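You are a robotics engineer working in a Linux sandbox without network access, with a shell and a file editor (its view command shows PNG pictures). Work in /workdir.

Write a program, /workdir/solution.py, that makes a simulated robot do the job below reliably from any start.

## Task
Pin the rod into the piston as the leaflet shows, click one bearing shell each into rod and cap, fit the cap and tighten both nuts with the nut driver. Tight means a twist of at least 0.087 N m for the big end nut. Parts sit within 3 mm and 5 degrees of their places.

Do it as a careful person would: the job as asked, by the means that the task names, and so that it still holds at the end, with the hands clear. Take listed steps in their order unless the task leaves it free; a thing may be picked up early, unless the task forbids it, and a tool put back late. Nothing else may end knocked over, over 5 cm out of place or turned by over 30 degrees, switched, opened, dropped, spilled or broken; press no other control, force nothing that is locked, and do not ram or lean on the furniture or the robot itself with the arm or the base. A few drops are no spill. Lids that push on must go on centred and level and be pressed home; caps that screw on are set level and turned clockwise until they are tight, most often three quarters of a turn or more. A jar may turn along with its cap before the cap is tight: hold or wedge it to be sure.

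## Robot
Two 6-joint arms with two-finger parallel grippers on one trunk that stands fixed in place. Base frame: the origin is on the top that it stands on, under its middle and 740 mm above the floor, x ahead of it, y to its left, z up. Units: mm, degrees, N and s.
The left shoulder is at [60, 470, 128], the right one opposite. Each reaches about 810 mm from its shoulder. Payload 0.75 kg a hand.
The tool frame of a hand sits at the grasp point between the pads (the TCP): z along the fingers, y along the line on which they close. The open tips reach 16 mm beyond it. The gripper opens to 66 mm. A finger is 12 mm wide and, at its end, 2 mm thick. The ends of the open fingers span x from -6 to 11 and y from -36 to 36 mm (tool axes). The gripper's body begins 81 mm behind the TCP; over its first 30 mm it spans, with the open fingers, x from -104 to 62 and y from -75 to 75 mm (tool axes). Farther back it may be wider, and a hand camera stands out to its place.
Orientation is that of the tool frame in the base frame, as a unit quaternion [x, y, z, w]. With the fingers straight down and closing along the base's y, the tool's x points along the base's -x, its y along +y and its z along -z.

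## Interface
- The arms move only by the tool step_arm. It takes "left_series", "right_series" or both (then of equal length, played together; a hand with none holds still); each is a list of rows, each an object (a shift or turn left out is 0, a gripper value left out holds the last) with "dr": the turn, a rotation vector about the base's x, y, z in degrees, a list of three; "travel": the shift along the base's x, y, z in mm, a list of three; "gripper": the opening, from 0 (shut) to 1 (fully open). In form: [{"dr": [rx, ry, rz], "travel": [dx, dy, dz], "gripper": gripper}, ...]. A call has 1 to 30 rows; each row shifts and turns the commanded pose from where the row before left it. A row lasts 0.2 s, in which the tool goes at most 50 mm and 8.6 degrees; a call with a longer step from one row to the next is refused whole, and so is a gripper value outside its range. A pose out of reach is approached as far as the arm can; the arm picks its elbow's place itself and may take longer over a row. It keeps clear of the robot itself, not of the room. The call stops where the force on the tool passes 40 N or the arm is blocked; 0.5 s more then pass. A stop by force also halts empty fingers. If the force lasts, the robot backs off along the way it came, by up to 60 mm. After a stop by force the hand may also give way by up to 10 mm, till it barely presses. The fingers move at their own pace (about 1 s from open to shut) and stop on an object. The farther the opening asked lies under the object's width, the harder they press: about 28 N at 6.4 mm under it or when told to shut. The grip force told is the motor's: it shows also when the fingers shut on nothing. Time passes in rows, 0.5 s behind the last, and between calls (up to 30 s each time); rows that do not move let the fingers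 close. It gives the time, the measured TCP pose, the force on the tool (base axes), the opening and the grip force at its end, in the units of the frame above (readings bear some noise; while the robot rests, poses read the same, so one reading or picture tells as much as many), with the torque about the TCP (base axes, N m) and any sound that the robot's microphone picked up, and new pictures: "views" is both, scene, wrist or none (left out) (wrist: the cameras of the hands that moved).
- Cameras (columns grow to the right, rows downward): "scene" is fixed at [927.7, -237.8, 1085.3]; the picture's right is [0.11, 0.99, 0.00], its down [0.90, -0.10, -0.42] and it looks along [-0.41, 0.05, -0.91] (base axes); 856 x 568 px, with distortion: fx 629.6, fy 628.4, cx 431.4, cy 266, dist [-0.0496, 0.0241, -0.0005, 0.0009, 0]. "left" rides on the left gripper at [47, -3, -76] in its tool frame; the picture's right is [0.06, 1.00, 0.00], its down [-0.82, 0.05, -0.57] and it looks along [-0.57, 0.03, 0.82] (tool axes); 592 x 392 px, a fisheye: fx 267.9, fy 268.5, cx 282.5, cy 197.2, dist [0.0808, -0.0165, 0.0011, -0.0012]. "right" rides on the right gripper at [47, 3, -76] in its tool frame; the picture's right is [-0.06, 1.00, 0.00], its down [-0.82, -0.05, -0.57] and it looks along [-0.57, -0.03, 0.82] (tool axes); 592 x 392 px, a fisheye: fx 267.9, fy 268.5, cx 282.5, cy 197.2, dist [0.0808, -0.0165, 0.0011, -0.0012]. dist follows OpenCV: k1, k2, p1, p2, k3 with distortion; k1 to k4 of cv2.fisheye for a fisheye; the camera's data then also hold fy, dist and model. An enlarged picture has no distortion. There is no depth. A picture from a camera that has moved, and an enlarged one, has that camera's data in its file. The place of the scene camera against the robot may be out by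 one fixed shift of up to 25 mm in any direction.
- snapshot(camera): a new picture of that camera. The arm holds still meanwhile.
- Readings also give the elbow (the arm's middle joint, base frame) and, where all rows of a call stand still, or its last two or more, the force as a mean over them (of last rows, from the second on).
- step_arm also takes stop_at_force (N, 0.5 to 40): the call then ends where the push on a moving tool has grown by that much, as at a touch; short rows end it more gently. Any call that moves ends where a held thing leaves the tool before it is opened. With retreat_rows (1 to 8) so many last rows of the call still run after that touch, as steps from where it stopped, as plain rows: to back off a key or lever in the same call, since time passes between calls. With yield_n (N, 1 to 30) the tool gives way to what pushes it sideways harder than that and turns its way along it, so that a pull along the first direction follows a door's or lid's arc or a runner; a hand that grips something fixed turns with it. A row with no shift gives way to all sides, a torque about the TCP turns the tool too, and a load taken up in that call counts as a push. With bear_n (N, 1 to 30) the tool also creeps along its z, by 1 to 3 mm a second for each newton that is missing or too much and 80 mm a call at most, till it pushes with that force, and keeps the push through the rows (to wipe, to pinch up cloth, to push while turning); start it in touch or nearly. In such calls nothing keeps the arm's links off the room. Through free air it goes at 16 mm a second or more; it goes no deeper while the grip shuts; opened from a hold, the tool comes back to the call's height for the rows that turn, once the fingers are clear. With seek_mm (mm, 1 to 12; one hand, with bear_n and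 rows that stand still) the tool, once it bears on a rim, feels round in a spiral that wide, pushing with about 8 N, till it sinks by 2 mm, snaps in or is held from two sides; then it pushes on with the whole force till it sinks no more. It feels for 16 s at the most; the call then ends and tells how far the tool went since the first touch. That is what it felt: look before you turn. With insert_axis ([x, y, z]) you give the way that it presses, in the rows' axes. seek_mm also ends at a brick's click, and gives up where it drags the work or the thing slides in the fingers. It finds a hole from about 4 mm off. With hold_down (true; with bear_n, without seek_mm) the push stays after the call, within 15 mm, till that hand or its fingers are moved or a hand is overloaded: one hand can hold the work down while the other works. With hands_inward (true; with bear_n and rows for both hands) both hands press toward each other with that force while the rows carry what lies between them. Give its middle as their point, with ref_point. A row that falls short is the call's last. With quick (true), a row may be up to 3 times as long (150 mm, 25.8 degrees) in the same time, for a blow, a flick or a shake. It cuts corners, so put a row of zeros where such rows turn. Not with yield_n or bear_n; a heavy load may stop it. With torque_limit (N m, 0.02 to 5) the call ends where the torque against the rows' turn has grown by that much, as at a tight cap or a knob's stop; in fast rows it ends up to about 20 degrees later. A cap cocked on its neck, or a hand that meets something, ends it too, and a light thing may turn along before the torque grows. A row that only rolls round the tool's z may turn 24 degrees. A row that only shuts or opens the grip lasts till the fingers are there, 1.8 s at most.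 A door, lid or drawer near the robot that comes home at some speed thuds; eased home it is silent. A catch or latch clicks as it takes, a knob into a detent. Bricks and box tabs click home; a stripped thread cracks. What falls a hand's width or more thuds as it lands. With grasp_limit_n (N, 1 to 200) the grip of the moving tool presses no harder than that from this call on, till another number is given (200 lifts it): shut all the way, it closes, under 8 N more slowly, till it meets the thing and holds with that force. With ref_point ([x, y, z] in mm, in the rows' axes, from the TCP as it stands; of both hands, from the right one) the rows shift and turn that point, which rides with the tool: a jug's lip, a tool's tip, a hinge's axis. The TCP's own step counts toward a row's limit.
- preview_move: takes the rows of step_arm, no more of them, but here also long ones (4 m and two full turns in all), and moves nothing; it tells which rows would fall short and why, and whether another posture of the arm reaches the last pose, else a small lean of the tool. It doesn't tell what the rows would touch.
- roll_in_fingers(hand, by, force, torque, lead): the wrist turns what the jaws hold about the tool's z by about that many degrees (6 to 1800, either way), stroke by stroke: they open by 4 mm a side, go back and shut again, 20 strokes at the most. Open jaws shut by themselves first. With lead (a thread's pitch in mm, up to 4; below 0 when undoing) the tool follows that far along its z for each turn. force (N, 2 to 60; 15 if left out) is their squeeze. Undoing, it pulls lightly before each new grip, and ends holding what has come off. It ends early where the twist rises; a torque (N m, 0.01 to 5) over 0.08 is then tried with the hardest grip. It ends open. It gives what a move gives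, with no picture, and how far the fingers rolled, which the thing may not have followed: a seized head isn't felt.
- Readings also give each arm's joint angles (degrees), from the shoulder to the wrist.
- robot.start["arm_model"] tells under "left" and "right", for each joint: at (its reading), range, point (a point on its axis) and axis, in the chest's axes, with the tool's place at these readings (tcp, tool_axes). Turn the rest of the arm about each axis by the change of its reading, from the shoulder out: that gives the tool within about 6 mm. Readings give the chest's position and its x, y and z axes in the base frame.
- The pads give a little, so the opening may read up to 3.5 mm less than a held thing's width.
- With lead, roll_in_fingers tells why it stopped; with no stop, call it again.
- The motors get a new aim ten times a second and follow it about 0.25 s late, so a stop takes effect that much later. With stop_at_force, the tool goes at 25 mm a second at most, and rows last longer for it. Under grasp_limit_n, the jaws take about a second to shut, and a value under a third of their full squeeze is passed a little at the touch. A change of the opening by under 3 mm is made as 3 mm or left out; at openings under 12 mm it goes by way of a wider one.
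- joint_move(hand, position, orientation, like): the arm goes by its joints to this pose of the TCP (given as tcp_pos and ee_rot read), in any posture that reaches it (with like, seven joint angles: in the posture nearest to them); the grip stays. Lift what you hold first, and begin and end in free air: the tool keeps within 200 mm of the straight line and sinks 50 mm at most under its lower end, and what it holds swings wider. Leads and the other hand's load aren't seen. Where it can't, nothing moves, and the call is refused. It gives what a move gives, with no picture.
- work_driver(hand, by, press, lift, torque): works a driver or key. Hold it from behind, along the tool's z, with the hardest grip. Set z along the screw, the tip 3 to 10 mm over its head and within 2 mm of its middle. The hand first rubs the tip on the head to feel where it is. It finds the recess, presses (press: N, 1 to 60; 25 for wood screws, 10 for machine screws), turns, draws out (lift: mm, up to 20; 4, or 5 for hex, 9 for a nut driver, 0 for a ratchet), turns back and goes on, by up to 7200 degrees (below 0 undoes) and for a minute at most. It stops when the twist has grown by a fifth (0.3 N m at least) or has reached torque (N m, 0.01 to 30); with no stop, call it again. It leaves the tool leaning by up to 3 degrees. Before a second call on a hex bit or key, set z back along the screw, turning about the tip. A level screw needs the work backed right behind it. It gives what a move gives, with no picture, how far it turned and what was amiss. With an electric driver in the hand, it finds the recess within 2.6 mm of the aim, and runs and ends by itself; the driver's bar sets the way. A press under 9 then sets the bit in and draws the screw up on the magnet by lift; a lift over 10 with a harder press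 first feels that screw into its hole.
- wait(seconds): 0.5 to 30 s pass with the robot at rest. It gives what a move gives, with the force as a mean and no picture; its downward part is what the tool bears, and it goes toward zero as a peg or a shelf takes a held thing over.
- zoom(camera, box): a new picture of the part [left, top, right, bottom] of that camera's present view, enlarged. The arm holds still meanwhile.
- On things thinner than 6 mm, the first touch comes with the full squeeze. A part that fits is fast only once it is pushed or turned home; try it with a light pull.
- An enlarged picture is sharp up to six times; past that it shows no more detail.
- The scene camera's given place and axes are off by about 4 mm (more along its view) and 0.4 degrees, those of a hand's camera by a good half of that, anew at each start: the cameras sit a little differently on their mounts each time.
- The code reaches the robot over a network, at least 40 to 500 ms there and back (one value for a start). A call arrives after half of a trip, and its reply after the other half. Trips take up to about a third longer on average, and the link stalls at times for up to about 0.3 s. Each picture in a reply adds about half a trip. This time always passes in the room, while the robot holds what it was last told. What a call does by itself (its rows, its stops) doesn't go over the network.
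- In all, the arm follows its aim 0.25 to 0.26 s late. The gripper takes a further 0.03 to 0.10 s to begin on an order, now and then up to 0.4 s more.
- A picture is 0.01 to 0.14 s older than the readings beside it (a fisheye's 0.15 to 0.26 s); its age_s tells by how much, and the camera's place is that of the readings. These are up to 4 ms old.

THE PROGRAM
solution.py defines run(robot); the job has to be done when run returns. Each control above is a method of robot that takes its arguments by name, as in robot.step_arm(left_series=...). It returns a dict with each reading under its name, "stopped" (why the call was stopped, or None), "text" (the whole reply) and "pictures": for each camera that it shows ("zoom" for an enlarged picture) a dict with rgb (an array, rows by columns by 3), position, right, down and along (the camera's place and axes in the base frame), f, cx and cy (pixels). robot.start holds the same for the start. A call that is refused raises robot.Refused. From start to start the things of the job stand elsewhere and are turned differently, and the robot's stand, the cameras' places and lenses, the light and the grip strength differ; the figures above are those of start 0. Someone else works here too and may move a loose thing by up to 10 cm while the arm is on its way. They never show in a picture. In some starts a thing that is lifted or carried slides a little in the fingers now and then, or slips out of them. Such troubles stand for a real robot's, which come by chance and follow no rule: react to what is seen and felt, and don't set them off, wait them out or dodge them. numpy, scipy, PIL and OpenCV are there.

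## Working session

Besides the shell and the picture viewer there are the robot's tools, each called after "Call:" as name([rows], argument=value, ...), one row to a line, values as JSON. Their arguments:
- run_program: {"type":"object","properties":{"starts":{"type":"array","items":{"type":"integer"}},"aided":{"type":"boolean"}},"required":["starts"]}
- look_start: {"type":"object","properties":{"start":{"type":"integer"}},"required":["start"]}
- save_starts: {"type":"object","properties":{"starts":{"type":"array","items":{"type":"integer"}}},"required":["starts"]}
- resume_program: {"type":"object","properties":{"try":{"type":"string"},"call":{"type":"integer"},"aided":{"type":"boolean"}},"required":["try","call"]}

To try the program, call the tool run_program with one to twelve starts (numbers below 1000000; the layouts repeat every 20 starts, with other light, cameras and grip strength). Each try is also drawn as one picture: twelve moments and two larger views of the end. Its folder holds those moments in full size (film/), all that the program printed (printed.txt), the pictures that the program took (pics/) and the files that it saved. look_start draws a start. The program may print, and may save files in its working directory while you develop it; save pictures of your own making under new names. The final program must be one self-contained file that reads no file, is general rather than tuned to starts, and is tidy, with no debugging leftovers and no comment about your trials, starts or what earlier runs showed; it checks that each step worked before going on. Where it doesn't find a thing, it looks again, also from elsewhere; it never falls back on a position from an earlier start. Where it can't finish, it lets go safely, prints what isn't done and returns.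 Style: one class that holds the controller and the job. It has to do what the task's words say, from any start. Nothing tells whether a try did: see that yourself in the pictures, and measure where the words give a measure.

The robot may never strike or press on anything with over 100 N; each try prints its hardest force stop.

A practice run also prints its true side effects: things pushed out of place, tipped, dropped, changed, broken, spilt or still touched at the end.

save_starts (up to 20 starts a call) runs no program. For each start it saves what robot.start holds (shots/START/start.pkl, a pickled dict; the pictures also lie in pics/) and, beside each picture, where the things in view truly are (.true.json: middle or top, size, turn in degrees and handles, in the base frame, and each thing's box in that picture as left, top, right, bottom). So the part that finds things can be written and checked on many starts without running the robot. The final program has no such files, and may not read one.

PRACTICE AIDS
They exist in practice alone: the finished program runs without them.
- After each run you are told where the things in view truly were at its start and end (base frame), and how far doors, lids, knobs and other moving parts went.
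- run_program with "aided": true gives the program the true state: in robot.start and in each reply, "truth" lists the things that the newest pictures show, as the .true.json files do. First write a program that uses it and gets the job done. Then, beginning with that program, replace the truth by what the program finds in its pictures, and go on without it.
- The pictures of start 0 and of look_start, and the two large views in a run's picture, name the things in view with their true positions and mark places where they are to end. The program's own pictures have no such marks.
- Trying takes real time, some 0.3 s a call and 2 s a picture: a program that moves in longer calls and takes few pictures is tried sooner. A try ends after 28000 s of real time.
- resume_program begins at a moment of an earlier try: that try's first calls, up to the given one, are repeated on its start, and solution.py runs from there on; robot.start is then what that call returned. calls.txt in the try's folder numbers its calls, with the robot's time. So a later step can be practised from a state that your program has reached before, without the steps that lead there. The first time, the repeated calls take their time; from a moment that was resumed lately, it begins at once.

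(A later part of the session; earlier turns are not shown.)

```bash
cd /workdir; cat src/f_steps.py src/g_leaflet.py
```

```text
    # ------------------------------------------------------------ taking and handing on

    def grip_costs(self, side, name, grip, places, way):
        """How awkward each grip is with the thing at each of the places, and shifted along its way from there."""
        poses = (np.array(places)[:, None] @ grip.poses).reshape(-1, 4, 4)
        cost = np.tile(grip.costs, len(places))
        for T, gap, want, weight in ((poses, grip.gap, 3, 1), (backed(poses, 40), grip.gap, 7, 0.6),
                                     *((pose(shift) @ poses, grip.width, 5, 0.6) for shift in way)):
            near = cost < 60
            cost[near] += weight * self.strain(side, T[near], round(gap), [name], want)
            cost[~near] += 20
        return cost.reshape(len(places), -1)

    def grasp(self, side, name, grip, T, force=200):
        """Comes up to a thing, looks at it and shuts the fingers on it; T is the tool's pose in the thing's frame."""
        self.travel(side, backed(self.where(name) @ T, 40), gap=grip.gap)
        if not self.look([side], [name]):
            raise Unfinished(f"the {name} is not where it was")
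        self.move(side, backed(self.where(name) @ T, 16))
        self.look([side], [name])
        goal = self.where(name) @ T
        if grip.gap - grip.width < 10:
            self.settle(side, backed(goal, 11), goal[:3, 2], 0.8)
            self.move(side, backed(goal, 6))
        self.settle(side, goal, goal[:3, 2], 0.8)
        if abs(self.fingers(side, 0, force) - grip.width + 1.5) > 2.8:
            raise Unfinished(f"the fingers missed the {name}")
        pads = pose(PAD - grip.depth * Z)
        slip = twist_of(inv(goal @ pads) @ self.things[side].pose @ pads) * [1, 0, 1, 0.5, 1, 0]
        held = inv(T @ pads @ pose(*slip.reshape(2, 3)) @ inv(pads))
        self.put(name, held, between_pads(held), side)
        self.arms[side].grip = grip
        self.reweigh(side, name)

    def reweigh(self, side, name):
        """Notes that the arm will sag differently now that it has taken or left a thing."""
        arm = self.arms[side]
        arm.friction_doubt = arm.friction_doubt + FRICTION_DOUBT

    def loosened(self, name):
        """Notes that a held thing may have shifted between the pads."""
        self.unsettle(name, between_pads(self.things[name].pose))

    def let_go(self, side, name, doubt=None, place=None):
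        """Opens the fingers and backs away from a thing, which stays where it is or settles at a place."""
        if self.holder(name) == side:
            self.put(name, self.where(name) if place is None else place, doubt)
        self.bear(side)
        self.fingers(side, self.arms[side].grip.gap)
        self.reweigh(side, name)
        self.move(side, backed(self.things[side].pose, 35))

    def tool_for(self, name, T):
        """The pose of the tool that brings a held thing to this pose."""
        return T @ inv(self.where(name)) @ self.things[self.holder(name)].pose

    def hand_over(self, name, first, grip, costs, lean):
        """Passes a thing to the other hand, in the air; the thing leans by no more than about so many degrees."""
        giver, dice = self.holder(name), np.random.default_rng(0)
        taker, held = OTHER[giver], inv(self.things[name].pose)
        costs = costs + clash(first, held[None], grip, grip.poses)[0]
        best = None
        for k in np.argsort(costs)[:4]:
            places = (spin(2, dice.uniform(0, 360, 1500)) @ spin(1, dice.uniform(0, lean, 1500))
                      @ spin(2, dice.uniform(0, 360, 1500)))
            places[:, :3, 3] = dice.uniform((330, -120, 260), (520, 120, 430), (1500, 3))
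            places = self.arms[giver].base @ places
            ends = [(giver, places @ held), (taker, places @ grip.poses[k]), (taker, backed(places @ grip.poses[k], 40))]
            cost = sum(short_of(joint_room(self.posture(side, T)), 25, 10) for side, T in ends)
            cost += np.linalg.norm((self.posture(giver, ends[0][1]) - self.arms[giver].posture) * LEVERS, axis=1) / 700
            good = np.argsort(cost)[:40]
            cost = costs[k] + cost[good] + sum(self.strain(side, T[good], 66, [name]) for side, T in ends)
            if best is None or cost.min() < best[0]:
                best = cost.min(), k, places[good[cost.argmin()]]
        _, k, place = best
        self.travel(giver, place @ held, margin=25)
        self.bear(giver)
        self.grasp(taker, name, grip, grip.poses[k])
        self.let_go(giver, name)
        self.park(giver)
        return k

    def stand_and_retake(self, name, first, grip, costs, upright):
        """Stands a held thing on the board and takes it again, by a grip that costs little."""
        side, dice, held = self.holder(name), np.random.default_rng(0), inv(self.things[name].pose)
        spots = spin(2, dice.uniform(0, 360, 3000)) @ upright
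        spots[:, :3, 3] += dice.uniform((-128, -298, BOARD_TOP), (88, 298, BOARD_TOP), (3000, 3))
        body = bundled(box_points(self.models[name].boxes, 9), 0.0)
        cost = short_of(clearance(spots, body, self.surroundings(side, (OTHER[side], "ground")), 25), 25, 3)
        spots, cost = spots[cost < 12], cost[cost < 12]
        cost += self.grip_costs(side, name, Record(**dict(vars(first), poses=held[None], costs=[0.0])), spots, [25 * Z])[:, 0]
        good, few = np.argsort(cost)[:200], np.argsort(costs)[:6]
        some = Record(**dict(vars(grip), poses=grip.poses[few], costs=costs[few]))
        cost = cost[good, None] + self.grip_costs(side, name, some, spots[good], [25 * Z])
        if cost.min() > 60:
            raise Unfinished(f"there is no place to stand the {name}")
        i, k = np.unravel_index(cost.argmin(), cost.shape)
        spot = spots[good[i]]
        self.travel(side, self.tool_for(name, pose(25 * Z) @ spot))
        self.look([side], [name])
        for height in (7, -1):
            self.advance(name, pose(height * Z) @ spot, -Z)
        self.let_go(side, name, spread((1, 1, 0.3), (0.3, 0.3, 2)), self.standing(name, upright))
        self.grasp(side, name, grip, grip.poses[few[k]])
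        self.lift(name, [25 * Z])
        return few[k]

    def standing(self, name, upright):
        """The pose of a thing that has come to stand on the board about where it is."""
        T = self.where(name) @ inv(upright)
        return pose((*T[:2, 3], BOARD_TOP), np.degrees(np.arctan2(T[1, 0], T[0, 0])) * Z) @ upright

    def lift(self, name, way):
        """Lifts a thing that the fingers have just taken by these shifts, and sees how they hold it."""
        side = self.holder(name)
        start = self.things[side].pose
        self.move(side, pose(5 * unit(way[0])) @ start, 0 * Z)
        for shift in way:
            self.glide(side, pose(shift) @ start, 14)
        self.loosened(name)
        self.look([side], [name])

    def choose(self, name, kinds, lift, places, before, relays, upright):
        """The easiest way to get a thing to one of the places: which hand takes it how, and what placing it costs.

        The shifts of lift lead it off its place, those of before off the new one. With a relay grip it can be passed
        to the other hand; if it can stand upright, the same hand can take it anew.
        """
        choices = []

        @functools.cache
        def taking(side, k):
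            return self.grip_costs(side, name, (*kinds, *relays)[k], [self.where(name)], lift)[0]

        for (k, grip), side in itertools.product(enumerate(kinds), SIDES):
            placing = self.grip_costs(side, name, grip, places, before)
            options = [("direct", side, grip, taking(side, k) + placing.min(0))]
            if upright is not None:
                options.append(("stand", side, grip, taking(side, k) + placing.min() + 8))
            for n, relay in enumerate(relays, len(kinds)):
                cost = taking(OTHER[side], n)
                i, j = np.argsort(cost)[:24], np.argsort(placing.min(0))[:24]
                passing = np.full(len(cost), np.inf)
                passing[i] = (placing.min(0)[j] + clash(relay, relay.poses[i], grip, grip.poses[j])).min(1)
                options.append(("pass", OTHER[side], relay, cost + passing + 5))
            choices += [Record(way=way, side=taker, first=first, number=cost.argmin(), cost=cost.min(), last=grip,
                               placing=placing) for way, taker, first, cost in options]
        self.choices = choices
        return min(choices, key=lambda choice: choice.cost)

    def fetch(self, name, kinds, lift, places, before, relays=(), lean=10, upright=None):
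        """Gets a thing into a hand that can bring it to one of the places; returns the hand and the place's number."""
        plan = self.choose(name, kinds, lift, places, before, relays, upright)
        if plan.cost > 60:
            raise Unfinished(f"no hand can bring the {name} to its place")
        side, k = plan.side, plan.number
        self.park(OTHER[side])
        self.grasp(side, name, plan.first, plan.first.poses[k])
        self.lift(name, lift)
        if plan.way == "stand":
            k = self.stand_and_retake(name, plan.first, plan.last, plan.placing.min(0), upright)
        elif plan.way == "pass":
            side = OTHER[side]
            k = self.hand_over(name, plan.first, plan.last, plan.placing.min(0), lean)
            self.look([side], [name])
        return side, plan.placing[:, k].argmin()

    def bring(self, name, T, way, points, tolerance=0.5):
        """Settles a held thing at a pose, so that these points of it lie true across the way."""
        return self.settle(self.holder(name), self.tool_for(name, T), way, tolerance, apply(self.things[name].pose, points))

    def advance(self, name, T, way, force=0):
        """Moves a held thing straight on to a pose; returns how far it stayed behind along the way."""
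        self.move(self.holder(name), self.tool_for(name, T), force * way)
        return (T - self.where(name))[:3, 3] @ way


    def feed(self, name, places, way, forces):
        """Moves a held thing on through these poses, pushing harder where it sticks; tells whether it came through."""
        forces = list(forces)
        for T in places:
            while self.advance(name, T, way, forces[0]) > 1.9:
                del forces[0]
                if not forces:
                    return False
        return True

    def point_at(self, name, point, tilts):
        """Brings the shut fingertips of the handier arm over a point of a thing; returns the arm and its pose on the thing."""
        tips = pokes(apply(self.where(name), point), -Z, tilts, range(0, 360, 15))
        costs = {side: sum(self.strain(side, pose(height * Z) @ tips.poses, 0, want=want) for height, want in ((4, 4), (25, 12)))
                 + 2 * (norm(self.arms[side].posture - PARKING[side]) < 5) for side in SIDES}
        side = min(SIDES, key=lambda side: costs[side].min())
        T = tips.poses[costs[side].argmin()]
        self.park(OTHER[side])
        self.travel(side, pose(25 * Z) @ T, gap=0)
        return side, inv(self.where(name)) @ T

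    # ------------------------------------------------------------ the steps of the leaflet

    def turn_piston(self):
        """Turns the piston round in its fixture, so that the open end of its bore faces the robot."""
        wall = grips(4.2, 13, [(-16.8, -28.3, 63.6)], (44, 46, 48, 50), [-29], turns=spin(2, [0, 180]), mirror=True)
        seat, way = spin(2, 180), [20 * Z, 56 * Z - 54 * X]
        side, _ = self.fetch("piston", [wall], way, [seat], way, upright=pose(-BOARD_TOP * Z))
        self.travel(side, self.tool_for("piston", pose(way[1]) @ seat))
        self.look([side], ["piston"])
        self.glide(side, self.tool_for("piston", pose(24 * Z) @ seat))
        for _ in range(4):
            self.look([side, "scene"], ["piston"])
            self.bring("piston", pose(16.5 * Z) @ seat, -Z, [(0, 20, 15), (0, -20, 15)], 0.5)
            if all(self.advance("piston", pose(height * Z) @ seat, -Z) < 2.5 for height in (11, 5, -1)):
                break
            self.advance("piston", pose(22 * Z) @ seat, Z)
            self.loosened("piston")
        self.let_go(side, "piston", spread((0.6, 0.6, 0.2), (0.2, 0.2, 2)), seat)
        self.look([side, "scene"], ["piston"])

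    def rod_seat(self):
        """Where the rod belongs: its small end at the piston's bore and its big end between the fixture's posts."""
        bore = apply(self.where("piston"), PIN_HEIGHT * Z)
        up = unit((PIN_HEIGHT + ROD_LENGTH) * Z - bore)
        across = unit(np.cross(up, 2 * X - self.where("piston")[:3, 0]))
        return frame(bore + ROD_LENGTH * up, np.cross(across, up), across, up)

    def rod_offset(self):
        """How far the rod's small end lies from the middle of the piston's bore, in the piston's axes."""
        return apply(inv(self.where("piston")) @ self.where("rod"), -ROD_LENGTH * Z) - PIN_HEIGHT * Z

    def set_rod(self):
        """Stands the rod in the piston, its small end between the bosses."""
        boxes = self.models["rod"].boxes
        shank = grips(21.5, 30, [(0, 0, z) for z in (-56, -63, -70)], range(45, 86, 5), (0, 180), avoid=boxes)
        ring = grips(20, 32, [(0, 0, -33)], range(0, 61, 5), (90, -90), depth=4, avoid=boxes)
        turns, small_end = spin(2, [0, 180]), [(0, 8, -133), (0, -8, -133)]
        side, k = self.fetch("rod", [shank], [42 * Z], self.rod_seat() @ turns, [42 * Z], [ring])

        def above(height):
            return pose(height * Z) @ self.rod_seat() @ turns[k]

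        self.travel(side, self.tool_for("rod", above(44)))
        for _ in range(4):
            self.look([side, "scene"], ["rod", "piston"])
            self.bring("rod", above(35), -Z, small_end)
            if all(self.advance("rod", above(height), -Z) < 2.5 for height in (27, 19, 12, 5)):
                break
            self.advance("rod", above(40), Z)
            self.loosened("rod")
        for _ in range(4):
            self.look([side], ["rod", "piston"])
            self.bring("rod", above(2), -Z, small_end, 0.4)
            self.advance("rod", above(-1.5), -Z)
            self.bear(side)
            self.look([side], ["rod", "piston"])
            self.log("rod offset", self.rod_offset())
            if abs(self.rod_offset()[1]) < 0.6:
                break
            self.advance("rod", above(5), Z)
        self.let_go(side, "rod", spread(0.5, 0.4))
        self.look([side, "scene"], ["rod", "piston"])
        self.log("rod offset", self.rod_offset(), twist_of(self.where("rod")))

    def insert_pin(self):
        """Slides the pin through the near boss and the rod."""
        end = grips(18, 25, [(23.5, 0, 0)], range(20, 56, 5), [180], 4, turns=spin(0, range(0, 360, 30)))
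        middle = grips(18, 25, [(x, 0, 0) for x in (0, 2, 4)], range(5, 36, 5), [0], 4, turns=spin(0, range(-10, 26, 5)))
        rolls, before = pose(PIN_HEIGHT * Z) @ spin(0, range(0, 360, 5)), [-46 * X, 10 * Z - 52 * X]
        side, k = self.fetch("pin", [end], [25 * Z], self.where("piston") @ pose(15 * X) @ rolls, before, [middle], 90)

        def out_by(distance):
            return self.where("piston") @ pose(distance * X) @ rolls[k]

        self.travel(side, self.tool_for("pin", pose(before[1]) @ out_by(15)))
        for _ in range(5):
            self.look([side, "scene"], ["pin", "piston", "rod"])
            self.move(side, self.tool_for("pin", out_by(62)))
            self.look([side], ["pin", "piston"])
            self.bring("pin", out_by(58.5), X, [-28 * X])
            if self.feed("pin", [out_by(d) for d in (56, 53.5, 50)], X, (0, 1, 3)):
                if self.feed("pin", [out_by(d) for d in (45, 41, 37, 33, 27, 21, 15)], X, (1, 3, 5, 7)):
                    break
            self.glide(side, self.tool_for("pin", out_by(64)), 6)
            self.loosened("pin")
        self.let_go(side, "pin", spread(0.5, 0.2), out_by(apply(inv(out_by(0)), self.where("pin")[:3, 3])[0]))
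        return side

    def push_pin(self, side):
        """Pushes the pin home with the shut fingertips."""
        tips = pokes((27, 0, PIN_HEIGHT - 1), -X, range(34, 56, 4), range(160, 201, 10))
        self.put("pin", inv(self.where("piston")) @ self.where("pin"), spread((1, 0.1, 0.1), 0.1), "piston")
        T = tips.poses[self.grip_costs(side, "piston", tips, [self.where("piston")], [-24 * X])[0].argmin()]
        self.fingers(side, 0)
        self.travel(side, self.where("piston") @ pose(24 * X) @ T)
        self.look([side], ["pin", "piston"])
        out = self.things["pin"].pose[0, 3]
        self.settle(side, self.where("piston") @ pose((out + 2) * X) @ T, X, 0.8)
        self.shove(side, self.where("piston") @ T, X, 3, 11)
        self.bear(side)
        self.move(side, self.where("piston") @ pose(14 * X) @ T)
        self.put("pin", pose((1, 0, PIN_HEIGHT)), spread((2, 0.1, 0.1), 0.1), "piston")
        self.unsettle("piston", spread((0.5, 0.5, 0.05), (0.1, 0.1, 1)))
        self.look([side], ["pin", "piston"])
        self.log("pin", twist_of(self.things["pin"].pose))

    def lay_shell(self, name, host):
        """Lays a bearing shell into the bore of the rod or the cap."""
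        turns = spin(2, [0, 180])
        kinds = [grips(20.8, 30, [(0, -21.1, 0.2)], range(0, 76, 5), [90], turns=turns),
                 grips(46.8, 53, [(x, 0, 0.5) for x in (-4, -8)], range(10, 61, 5), [0], turns=turns)]
        side, k = self.fetch(name, kinds, [25 * Z], self.where(host) @ pose(6 * Z) @ turns, [36 * Z], kinds[:1], 60)

        def above(height):
            return self.where(host) @ pose(height * Z) @ turns[k]

        self.travel(side, self.tool_for(name, above(42)))
        self.look([side, "scene"], [name, host])
        self.glide(side, self.tool_for(name, above(20)))
        self.look([side], [name, host])
        self.bring(name, above(12), -Z, [(0, 20, -10), (0, -20, -10)])
        self.advance(name, above(6), -Z)
        self.log("shell before", twist_of(inv(above(0)) @ self.where(name)))
        self.let_go(side, name, spread(1, 1), above(0))
        self.put(name, turns[k], spread((1, 0.2, 0.5), (4, 1, 1)), host)
        self.look([side, "scene"], [name, host])
        self.log("shell after", twist_of(inv(turns[k]) @ self.things[name].pose))
        return side

    def click_shell(self, name):
        """Presses a shell down into its bore till it clicks."""
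        host = self.things[name].parent
        side, T = self.point_at(host, (0, 0, -21.9), range(15, 61, 5))
        self.look([side], [name, host])
        self.settle(side, pose(2 * Z) @ self.where(host) @ T, -Z, 0.8)
        for force in (0, 4, 8, 12, 16, 20, 25, 30):
            reply = self.move(side, pose(-1 * Z) @ self.where(host) @ T, -force * Z)
            if "click" in reply["text"] or reply["stopped"]:
                break
        self.bear(side)
        self.move(side, pose(20 * Z) @ self.where(host) @ T)
        self.unsettle(name, spread(0.5, 1))
        self.look([side, "scene"], [name, host])
        self.log("shell", twist_of(self.things[name].pose))
```

```bash
cd /workdir; cat dev/dv.py dev/off.py dev/ed.py dev/x3.py dev/rec.py; cat /tmp/d11.py
```

```text
"""dev wrapper: logging, checkpoints, overlays"""
import pickle, time, os, glob
from tools import *
from rec import Rec
import core
np.set_printoptions(precision=2,suppress=True,linewidth=200)
def describe(T):
    z=T[:3,2]; return 'tilt %.0f head %.0f'%(np.degrees(np.arccos(-z[2])),np.degrees(np.arctan2(z[1],z[0])))+' x '+str(T[:3,0])+' at '+str(T[:3,3].round(0))
class Dev(PistonJob):
    overlays=True
    def log(s,*a):
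        with open('log.txt','a') as f: print(f'[{s.robot.n-1} t{getattr(s,"t",0):.0f}]',*a,file=f)
    def take_in(s,r):
        s.t=r['t']; s.reply=r
        for l in r.get('text','').split('\n'):
            if any(w in l for w in ('sound','click','thud','crack','heard')): s.log('SOUND',l)
        if r.get('stopped'): s.log('STOP',r['stopped'])
        return super().take_in(r)
    def match(s,*a,**o):
        s.last_fit=super().match(*a,**o); return s.last_fit
    def draw(s,views,names,marks,f=None,tag=''):
        th={n:Record(**vars(t)) for n,t in s.things.items()}
        if f:
            for n in f.poses: th[n].pose=f.poses[n]
        for v in views:
            order=[*names,*marks]; order+=[n for n in th if th[n].shape is not None and n not in order]
            B=[(th[n].shape if n in (*names,*marks) else blind(th[n].shape),world_pose(th,n)) for n in order]
            im=np.concatenate([v.picture['rgb'],overlay(v.picture,world_pose(th,v.carrier),B,1,6)],1)
            Image.fromarray(im).save(f'look_{s.robot.n-1:04d}_{v.carrier.split()[0]}{tag}.jpg',quality=88)
    def recognise(s,views,names,marks=('board',),**o):
        t=time.process_time(); ok=super().recognise(views,names,marks,**o); f=s.last_fit
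        s.log('look',' '.join(v.carrier.split()[0] for v in views),'ok' if not ok and f.share>0.6 else 'FAIL',' '.join(f'{n}:{a:.2f}/{b}' for n,(a,b) in f.match.items()),f'{time.process_time()-t:.1f}s')
        for k,n in enumerate(f.poses):
            if n!='scene camera' and np.abs(f.twists[6*k:6*k+6]).max()>0.6: s.log('     ',n,f.twists[6*k:6*k+6])
        if s.overlays: s.draw(views,names,marks,f)
        return ok
    def rediscover(s,views,name,*a,**o):
        t=time.process_time(); b=s.things.get(name); ok=super().rediscover(views,name,*a,**o)
        s.log('rediscover',name,ok,twist_of(inv(b.pose)@s.things[name].pose) if ok and b else '',f'{time.process_time()-t:.1f}s')
        if s.overlays and s.things.get(name): s.draw(views,[name],('board',),None,'_re')
        return ok
    def settle(s,side,goal,*a,**o):
        n=s.robot.n; m=super().settle(side,goal,*a,**o); s.log('settle',side,f'{m:.2f} in {s.robot.n-n}'); return m
    def fingers(s,side,gap,*a,**o):
        g=super().fingers(side,gap,*a,**o); s.log('fingers',side,gap,'->',g,'force',s.reply[side+'_gripper_force']); return g
    def move(s,side,goal,push=None):
        a=s.arms[side]; aim=s.posture(side,goal); moves=aim-a.posture
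        r=super().move(side,goal,push)
        if push is not None and np.any(push): s.log('   push',push,'miss',s.miss(side,goal,PAD),'at',apply(s.things[side].pose,PAD),'F',a.force)
        with open('moves.pkl','ab') as f: pickle.dump(dict(n=s.robot.n-1,side=side,aim=aim,moves=moves,push=push,cmd=posture_for(side,a.command),q=a.posture,bias=a.bias,play=a.play,held=[n for n in PARTS if n in s.things and s.holder(n)==side]),f)
        return r
    def choose(s,name,*a,**o):
        t=time.process_time(); c=super().choose(name,*a,**o)
        s.log('choose',name,[(x.side[0]+x.way[0],round(float(x.cost),1)) for x in sorted(s.choices,key=lambda x:x.cost)[:3]],c.first.width,c.last.width,describe(s.where(name)@c.first.poses[c.number]),f'{time.process_time()-t:.1f}s'); return c
    def advance(s,name,T,way,*a,**o):
        r=super().advance(name,T,way,*a,**o); s.log('advance',name,'to',T[:3,3],'short %.1f'%r,'off',twist_of(inv(T)@s.where(name))); return r
    def travel(s,side,goal,*a,**o):
        t=time.process_time(); n=s.robot.n; super().travel(side,goal,*a,**o); s.log('travel',side,describe(s.things[side].pose),f'{time.process_time()-t:.1f}s')
    def save(s,tag):
        d={k:v for k,v in vars(s).items() if k not in('robot','reply','models','last_fit','choices')}
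        pickle.dump(d,open(f'ck_{tag}.pkl','wb')); print('checkpoint',tag,'call',s.robot.n-1,f't {s.t:.0f}'); s.log('checkpoint',tag)
    def off(s,side,goal): return twist_of(inv(goal)@s.things[side].pose)
    def shot(s,camera,points=None,tag=''):
        v=s.view(camera,points); Image.fromarray(v.picture['rgb']).save(f'shot_{s.robot.n-1:04d}_{camera}{tag}.jpg',quality=90); return v
def begin(robot,ck=None):
    robot=Rec(robot); J=Dev(robot)
    if ck:
        d=pickle.load(open(ck,'rb')); vars(J).update(d)
        robot.n=int([l for l in open(os.path.dirname(ck)+'/log.txt') if 'checkpoint '+os.path.basename(ck)[3:-4] in l][0][1:].split()[0])+1
        for a in J.arms.values():
            if np.shape(getattr(a,'friction_doubt',0))!=(12,12): a.friction_doubt=FRICTION_DOUBT; a.bias=a.bias*0; a.play=a.play*0
        for n in J.things:
            if n in J.models: J.things[n].shape=J.models[n].shape
    return J
"""offline job from a checkpoint or a saved start"""
from dv import *
class Fake:
    n=0
    class Refused(Exception): pass
    def __init__(s,start): s.start=start
    def snapshot(s,camera): return s.start
def fresh(start):
    os.chdir('/tmp'); J=Dev(Fake(pickle.load(open(f'/workdir/shots/{start}/start.pkl','rb')))); J.log=lambda *a:print(*a); return J
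def offline(ck,start=0):
    J=fresh(start); vars(J).update(pickle.load(open(ck,'rb')))
    for a in J.arms.values():
        if np.shape(getattr(a,'friction_doubt',0))!=(12,12): a.friction_doubt=FRICTION_DOUBT
    for n in J.things:
        if n in J.models: J.things[n].shape=J.models[n].shape
    return J
def layout(k):
    """surveyed and parked"""
    f=f'/workdir/dev/cache/lay{k}.pkl'
    if not os.path.exists(f):
        J=fresh(k); J.survey(); os.makedirs('/workdir/dev/cache',exist_ok=True)
        pickle.dump((J.things['leaflet'].pose,J.things['scene camera'].pose,J.arms['left'].base),open(f,'wb'))
    J=fresh(k); L,C,B=pickle.load(open(f,'rb'))
    J.things['leaflet']=Record(pose=L,parent=None,shape=J.models['leaflet'].shape); J.put('scene camera',C,spread(1,0.1))
    B=inv(BOARD[k])
    for side in SIDES: J.arms[side].base=B; J.note_posture(side,PARKING[side].copy())
    return J
def why(J,side,T,gap,name):
    a=J.arms[side]; B=J.surroundings(side,(OTHER[side],name)); q=J.posture(side,T)
    r=np.minimum(q-JOINT_RANGE[:,0],JOINT_RANGE[:,1]-q)
    return 'room %.0f(j%d) hand %.1f arm %.0f'%(r.min(),r.argmin(),clearance(T[None],hand_body(gap),B,30)[0],arm_clearance(side,q+a.offsets,a.base,B,60)[0])
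def stage(J,n):
    """things as after step n"""
    J.things['piston'].pose=spin(2,180)
    if n>=2: J.things['rod'].pose=pose(166*Z)
    if n>=3: J.put('pin',pose(46*Z),spread(1,1),'piston')
    if n>=4: J.put('shell 1',np.eye(4),spread(1,1),'rod')
    if n>=5: J.put('shell 2',np.eye(4),spread(1,1),'cap')
    if n>=6: J.things['cap'].pose=pose(166*Z)@spin(0,180)
    return J
def sub(f,a,b,n=1):
    f='/workdir/'+({'m':'src/b_models.py','c':'src/c_fit.py','d':'src/d_arm.py','e':'src/e_job.py','f':'src/f_steps.py','g':'src/g_leaflet.py','a':'src/a_geometry.py','dv':'dev/dv.py'}.get(f,f))
    s=open(f).read(); assert s.count(a)>=1,(f,a); assert n==0 or s.count(a)==1,('many',f,a); open(f,'w').write(s.replace(a,b))
def method(f,name,text):
    """replaces a method (or appends it)"""
    import re
    f='/workdir/'+({'e':'src/e_job.py','f':'src/f_steps.py','g':'src/g_leaflet.py'}.get(f,f)); s=open(f).read()
    m=re.search(r'^    def '+name+r'\(.*?(?=^\n    def |^\n    # ----|\Z)',s,re.S|re.M)
    text=text.strip('\n')+'\n'
    open(f,'w').write(s[:m.start()]+text+s[m.end():] if m else s+'\n'+text)
from dv import *
import traceback,re
def run(robot):
    J=begin(robot,f'/workdir/runs/045_start0/ck_laid.pkl')
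    try:
        J.click_shell('shell 2'); J.save('shell')
        J.unsettle('shell 1',spread(0.2,(6,0,0))); J.lay_shell('shell 1','cap'); J.save('laid'); J.click_shell('shell 1'); J.save('shells')
    except Exception: J.log(traceback.format_exc()[-700:])
import pickle, time
class Rec:
    """dev only: records calls and replies"""
    def __init__(s, robot):
        s.r=robot; s.start=robot.start; s.Refused=robot.Refused; s.f=open('calls.pkl','wb'); s.n=0
        s.put('start',{},robot.start,0)
    def put(s,name,kw,r,dt):
        q=dict(r); q['pictures']={c:{k:v for k,v in p.items() if k!='rgb'} for c,p in r.get('pictures',{}).items()}
        pickle.dump((s.n,name,kw,q,dt),s.f); s.f.flush(); s.n+=1
    def __getattr__(s,name):
        def f(**kw):
            t=time.time()
            r=getattr(s.r,name)(**kw); s.put(name,kw,r,time.time()-t); return r
        return f
def load(d):
    out=[]
    with open(d+'/calls.pkl','rb') as f:
        while True:
            try: out.append(pickle.load(f))
            except EOFError: return out
import sys; sys.path.insert(0,'/workdir/dev')
from off import *
def shape(ri,rm,ro,w):
    lining=prism(np.r_[arc(rm,0,-180,25),arc(ri,-180,0,25)],0,-w,w,step=1)
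    return joined([prism(np.r_[arc(ro,0,-180,25),arc(ri,-180,0,25)],0,-w,w,step=1)]+[marking(rectangle(-w,w,s*ri,s*rm),2,0,1,step=1) for s in(-1,1)])
fs=sorted(glob.glob('/workdir/runs/046_start0/pics/*.png'))
C=load('/workdir/runs/046_start0'); R={n:r for n,_,_,r,_ in C}
J=offline('/workdir/runs/046_start0/ck_shell.pkl'); J.log=lambda *a:0; J.overlays=False
J.take_in(R[291]); p=loadpic(fs[-2]); print(fs[-2],p['f']); v=Record(picture=p,carrier='right camera',mount=np.eye(4))
J.unsettle('shell 1',spread(0.5,(6,1,1))); J.recognise([v],['shell 1'])
P=J.things['shell 1'].pose; print(twist_of(P))
out=[]
for w in (10,10.2,10.4):
 for ro in (23.3,23.5):
  for ri,rm in ((20.5,22),(20.75,22),(21,22.2),(21.25,22.3),(21.5,22.5)):
    J.models['shell 1'].shape=shape(ri,rm,ro,w); J.put('shell 1',P,spread((.5,.5,1.5),(4,1,1)))
    r=J.match([v],['shell 1'],('board',),3); out.append((round(r.score,1),w,ro,ri,rm,twist_of(r.poses['shell 1']),r.match))
for o in sorted(out,key=lambda o:-o[0])[:8]: print(*o)
```

```bash
cd /workdir; tail -n 42 runs/046_start0/log.txt | cut -c1-220; ls runs/046_start0
```

```text
[270 t417] travel right tilt 8 head 31 x [-0.88 -0.45 -0.13] at [-251. -389.  336.] 0.0s
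[272 t425] travel left tilt 60 head 0 x [0.5  0.   0.87] at [-11.  -1. 179.] 0.1s
[273 t425] look left FAIL rod:0.84/232 shell 2:0.21/12 board:0.97/187 0.4s
[273 t425] look left FAIL rod:0.81/232 shell 2:0.49/32 board:0.98/187 0.4s
[273 t425]       shell 2 [ 1.46 -0.78 -0.56  0.02 -0.32 -0.22]
[274 t428] settle left 0.49 in 1
[276 t430]    push [-0. -0. -4.] miss [ 1.08 -0.52  3.42] at [  4.18  -1.61 150.47] F [-3.8  4.6  8.7]
[277 t431]    push [-0. -0. -8.] miss [ 0.92 -0.56  3.26] at [  4.03  -1.65 150.31] F [-0.5  1.4 12.7]
[278 t432]    push [ -0.  -0. -12.] miss [ 0.82 -0.65  3.09] at [  3.92  -1.74 150.14] F [-5.   6.2 15. ]
[279 t433]    push [ -0.  -0. -16.] miss [ 0.76 -0.42  3.19] at [  3.86  -1.52 150.24] F [ 1.4 -2.  19.7]
[280 t435] SOUND heard: snap
[280 t435]    push [ -0.  -0. -20.] miss [ 0.71 -0.32  2.01] at [  3.81  -1.41 149.06] F [-0.8 -0.1 25.1]
[281 t436]    push [ -0.  -0. -25.] miss [ 0.24 -0.34  2.09] at [  3.34  -1.44 149.14] F [ 5.6 -6.8 20. ]
[282 t437]    push [ -0.  -0. -30.] miss [-0.35 -0.74  1.97] at [  2.75  -1.83 149.02] F [-0.5  0.2 31.6]
[286 t440] look left scene ok rod:0.91/622 shell 2:0.79/213 board:0.93/1192 0.2s
[286 t440]       shell 2 [ 1.04 -0.2   0.66  1.64  0.7  -0.04]
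[286 t440] shell [ 0.43 -0.18  0.67  1.47  0.97  0.07]
[286 t440] checkpoint shell
[286 t440] choose shell 1 [('rp', 5.4), ('rp', 45.8), ('rd', 5787.0)] 20.8 20.8 tilt 35 head 90 x [-0.    0.82  0.57] at [  60. -301.   56.] 0.4s
[288 t450] travel left tilt 10 head -42 x [-0.84  0.51 -0.17] at [-253.  324.  337.] 0.1s
[289 t456] travel right tilt 35 head 89 x [-0.01  0.82  0.58] at [  60. -324.   91.] 0.0s
[290 t456] look right ok shell 1:0.79/177 board:0.56/28 0.1s
[290 t456]       shell 1 [ 0.04  0.1   0.13 -9.81 -0.08 -0.08]
[292 t458] look right ok shell 1:0.68/160 board:0.22/10 0.3s
[298 t466] settle right 0.81 in 6
[302 t471] settle right 0.77 in 3
[303 t472] fingers right 0 -> 19.6 force 28.6
[307 t476] look right ok shell 1:0.77/177 board:0.93/13 0.1s
[307 t476]       shell 1 [-0.05 -0.47 -0.09  3.46 -0.56 -0.08]
[308 t481] travel right tilt 53 head 59 x [-0.85  0.53  0.02] at [-132.   17.  284.] 0.1s
[309 t482] poses[k])
    ~~~~~~~~~~^^^^^^^^^^^^^^^^^^^^^^^^^^^^^^^^^^
  File "/workdir/dev/core.py", line 1393, in grasp
    self.travel(side, backed(self.where(name) @ T, 40), gap=grip.gap)
    ~~~~~~~~~~~^^^^^^^^^^^^^^^^^^^^^^^^^^^^^^^^^^^^^^^^^^^^^^^^^^^^^^
  File "/workdir/dev/dv.py", line 58, in travel
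    t=time.process_time(); n=s.robot.n; super().travel(side,goal,*a,**o); s.log('travel',side,describe(s.things[side].pose),f'{time.process_time()-t:.1f}s')
                                        ~~~~~~~~~~~~~~^^^^^^^^^^^^^^^^^^
  File "/workdir/dev/core.py", line 1342, in travel
    raise Unfinished(f"there is no free way for the {side} arm")
core.Unfinished: there is no free way for the left arm

calls.pkl
calls.txt
ck_shell.pkl
film
film.png
log.txt
look_0273_left.jpg
look_0286_left.jpg
look_0286_scene.jpg
look_0290_right.jpg
look_0292_right.jpg
look_0307_right.jpg
moves.pkl
pics
printed.txt
solution.py
```

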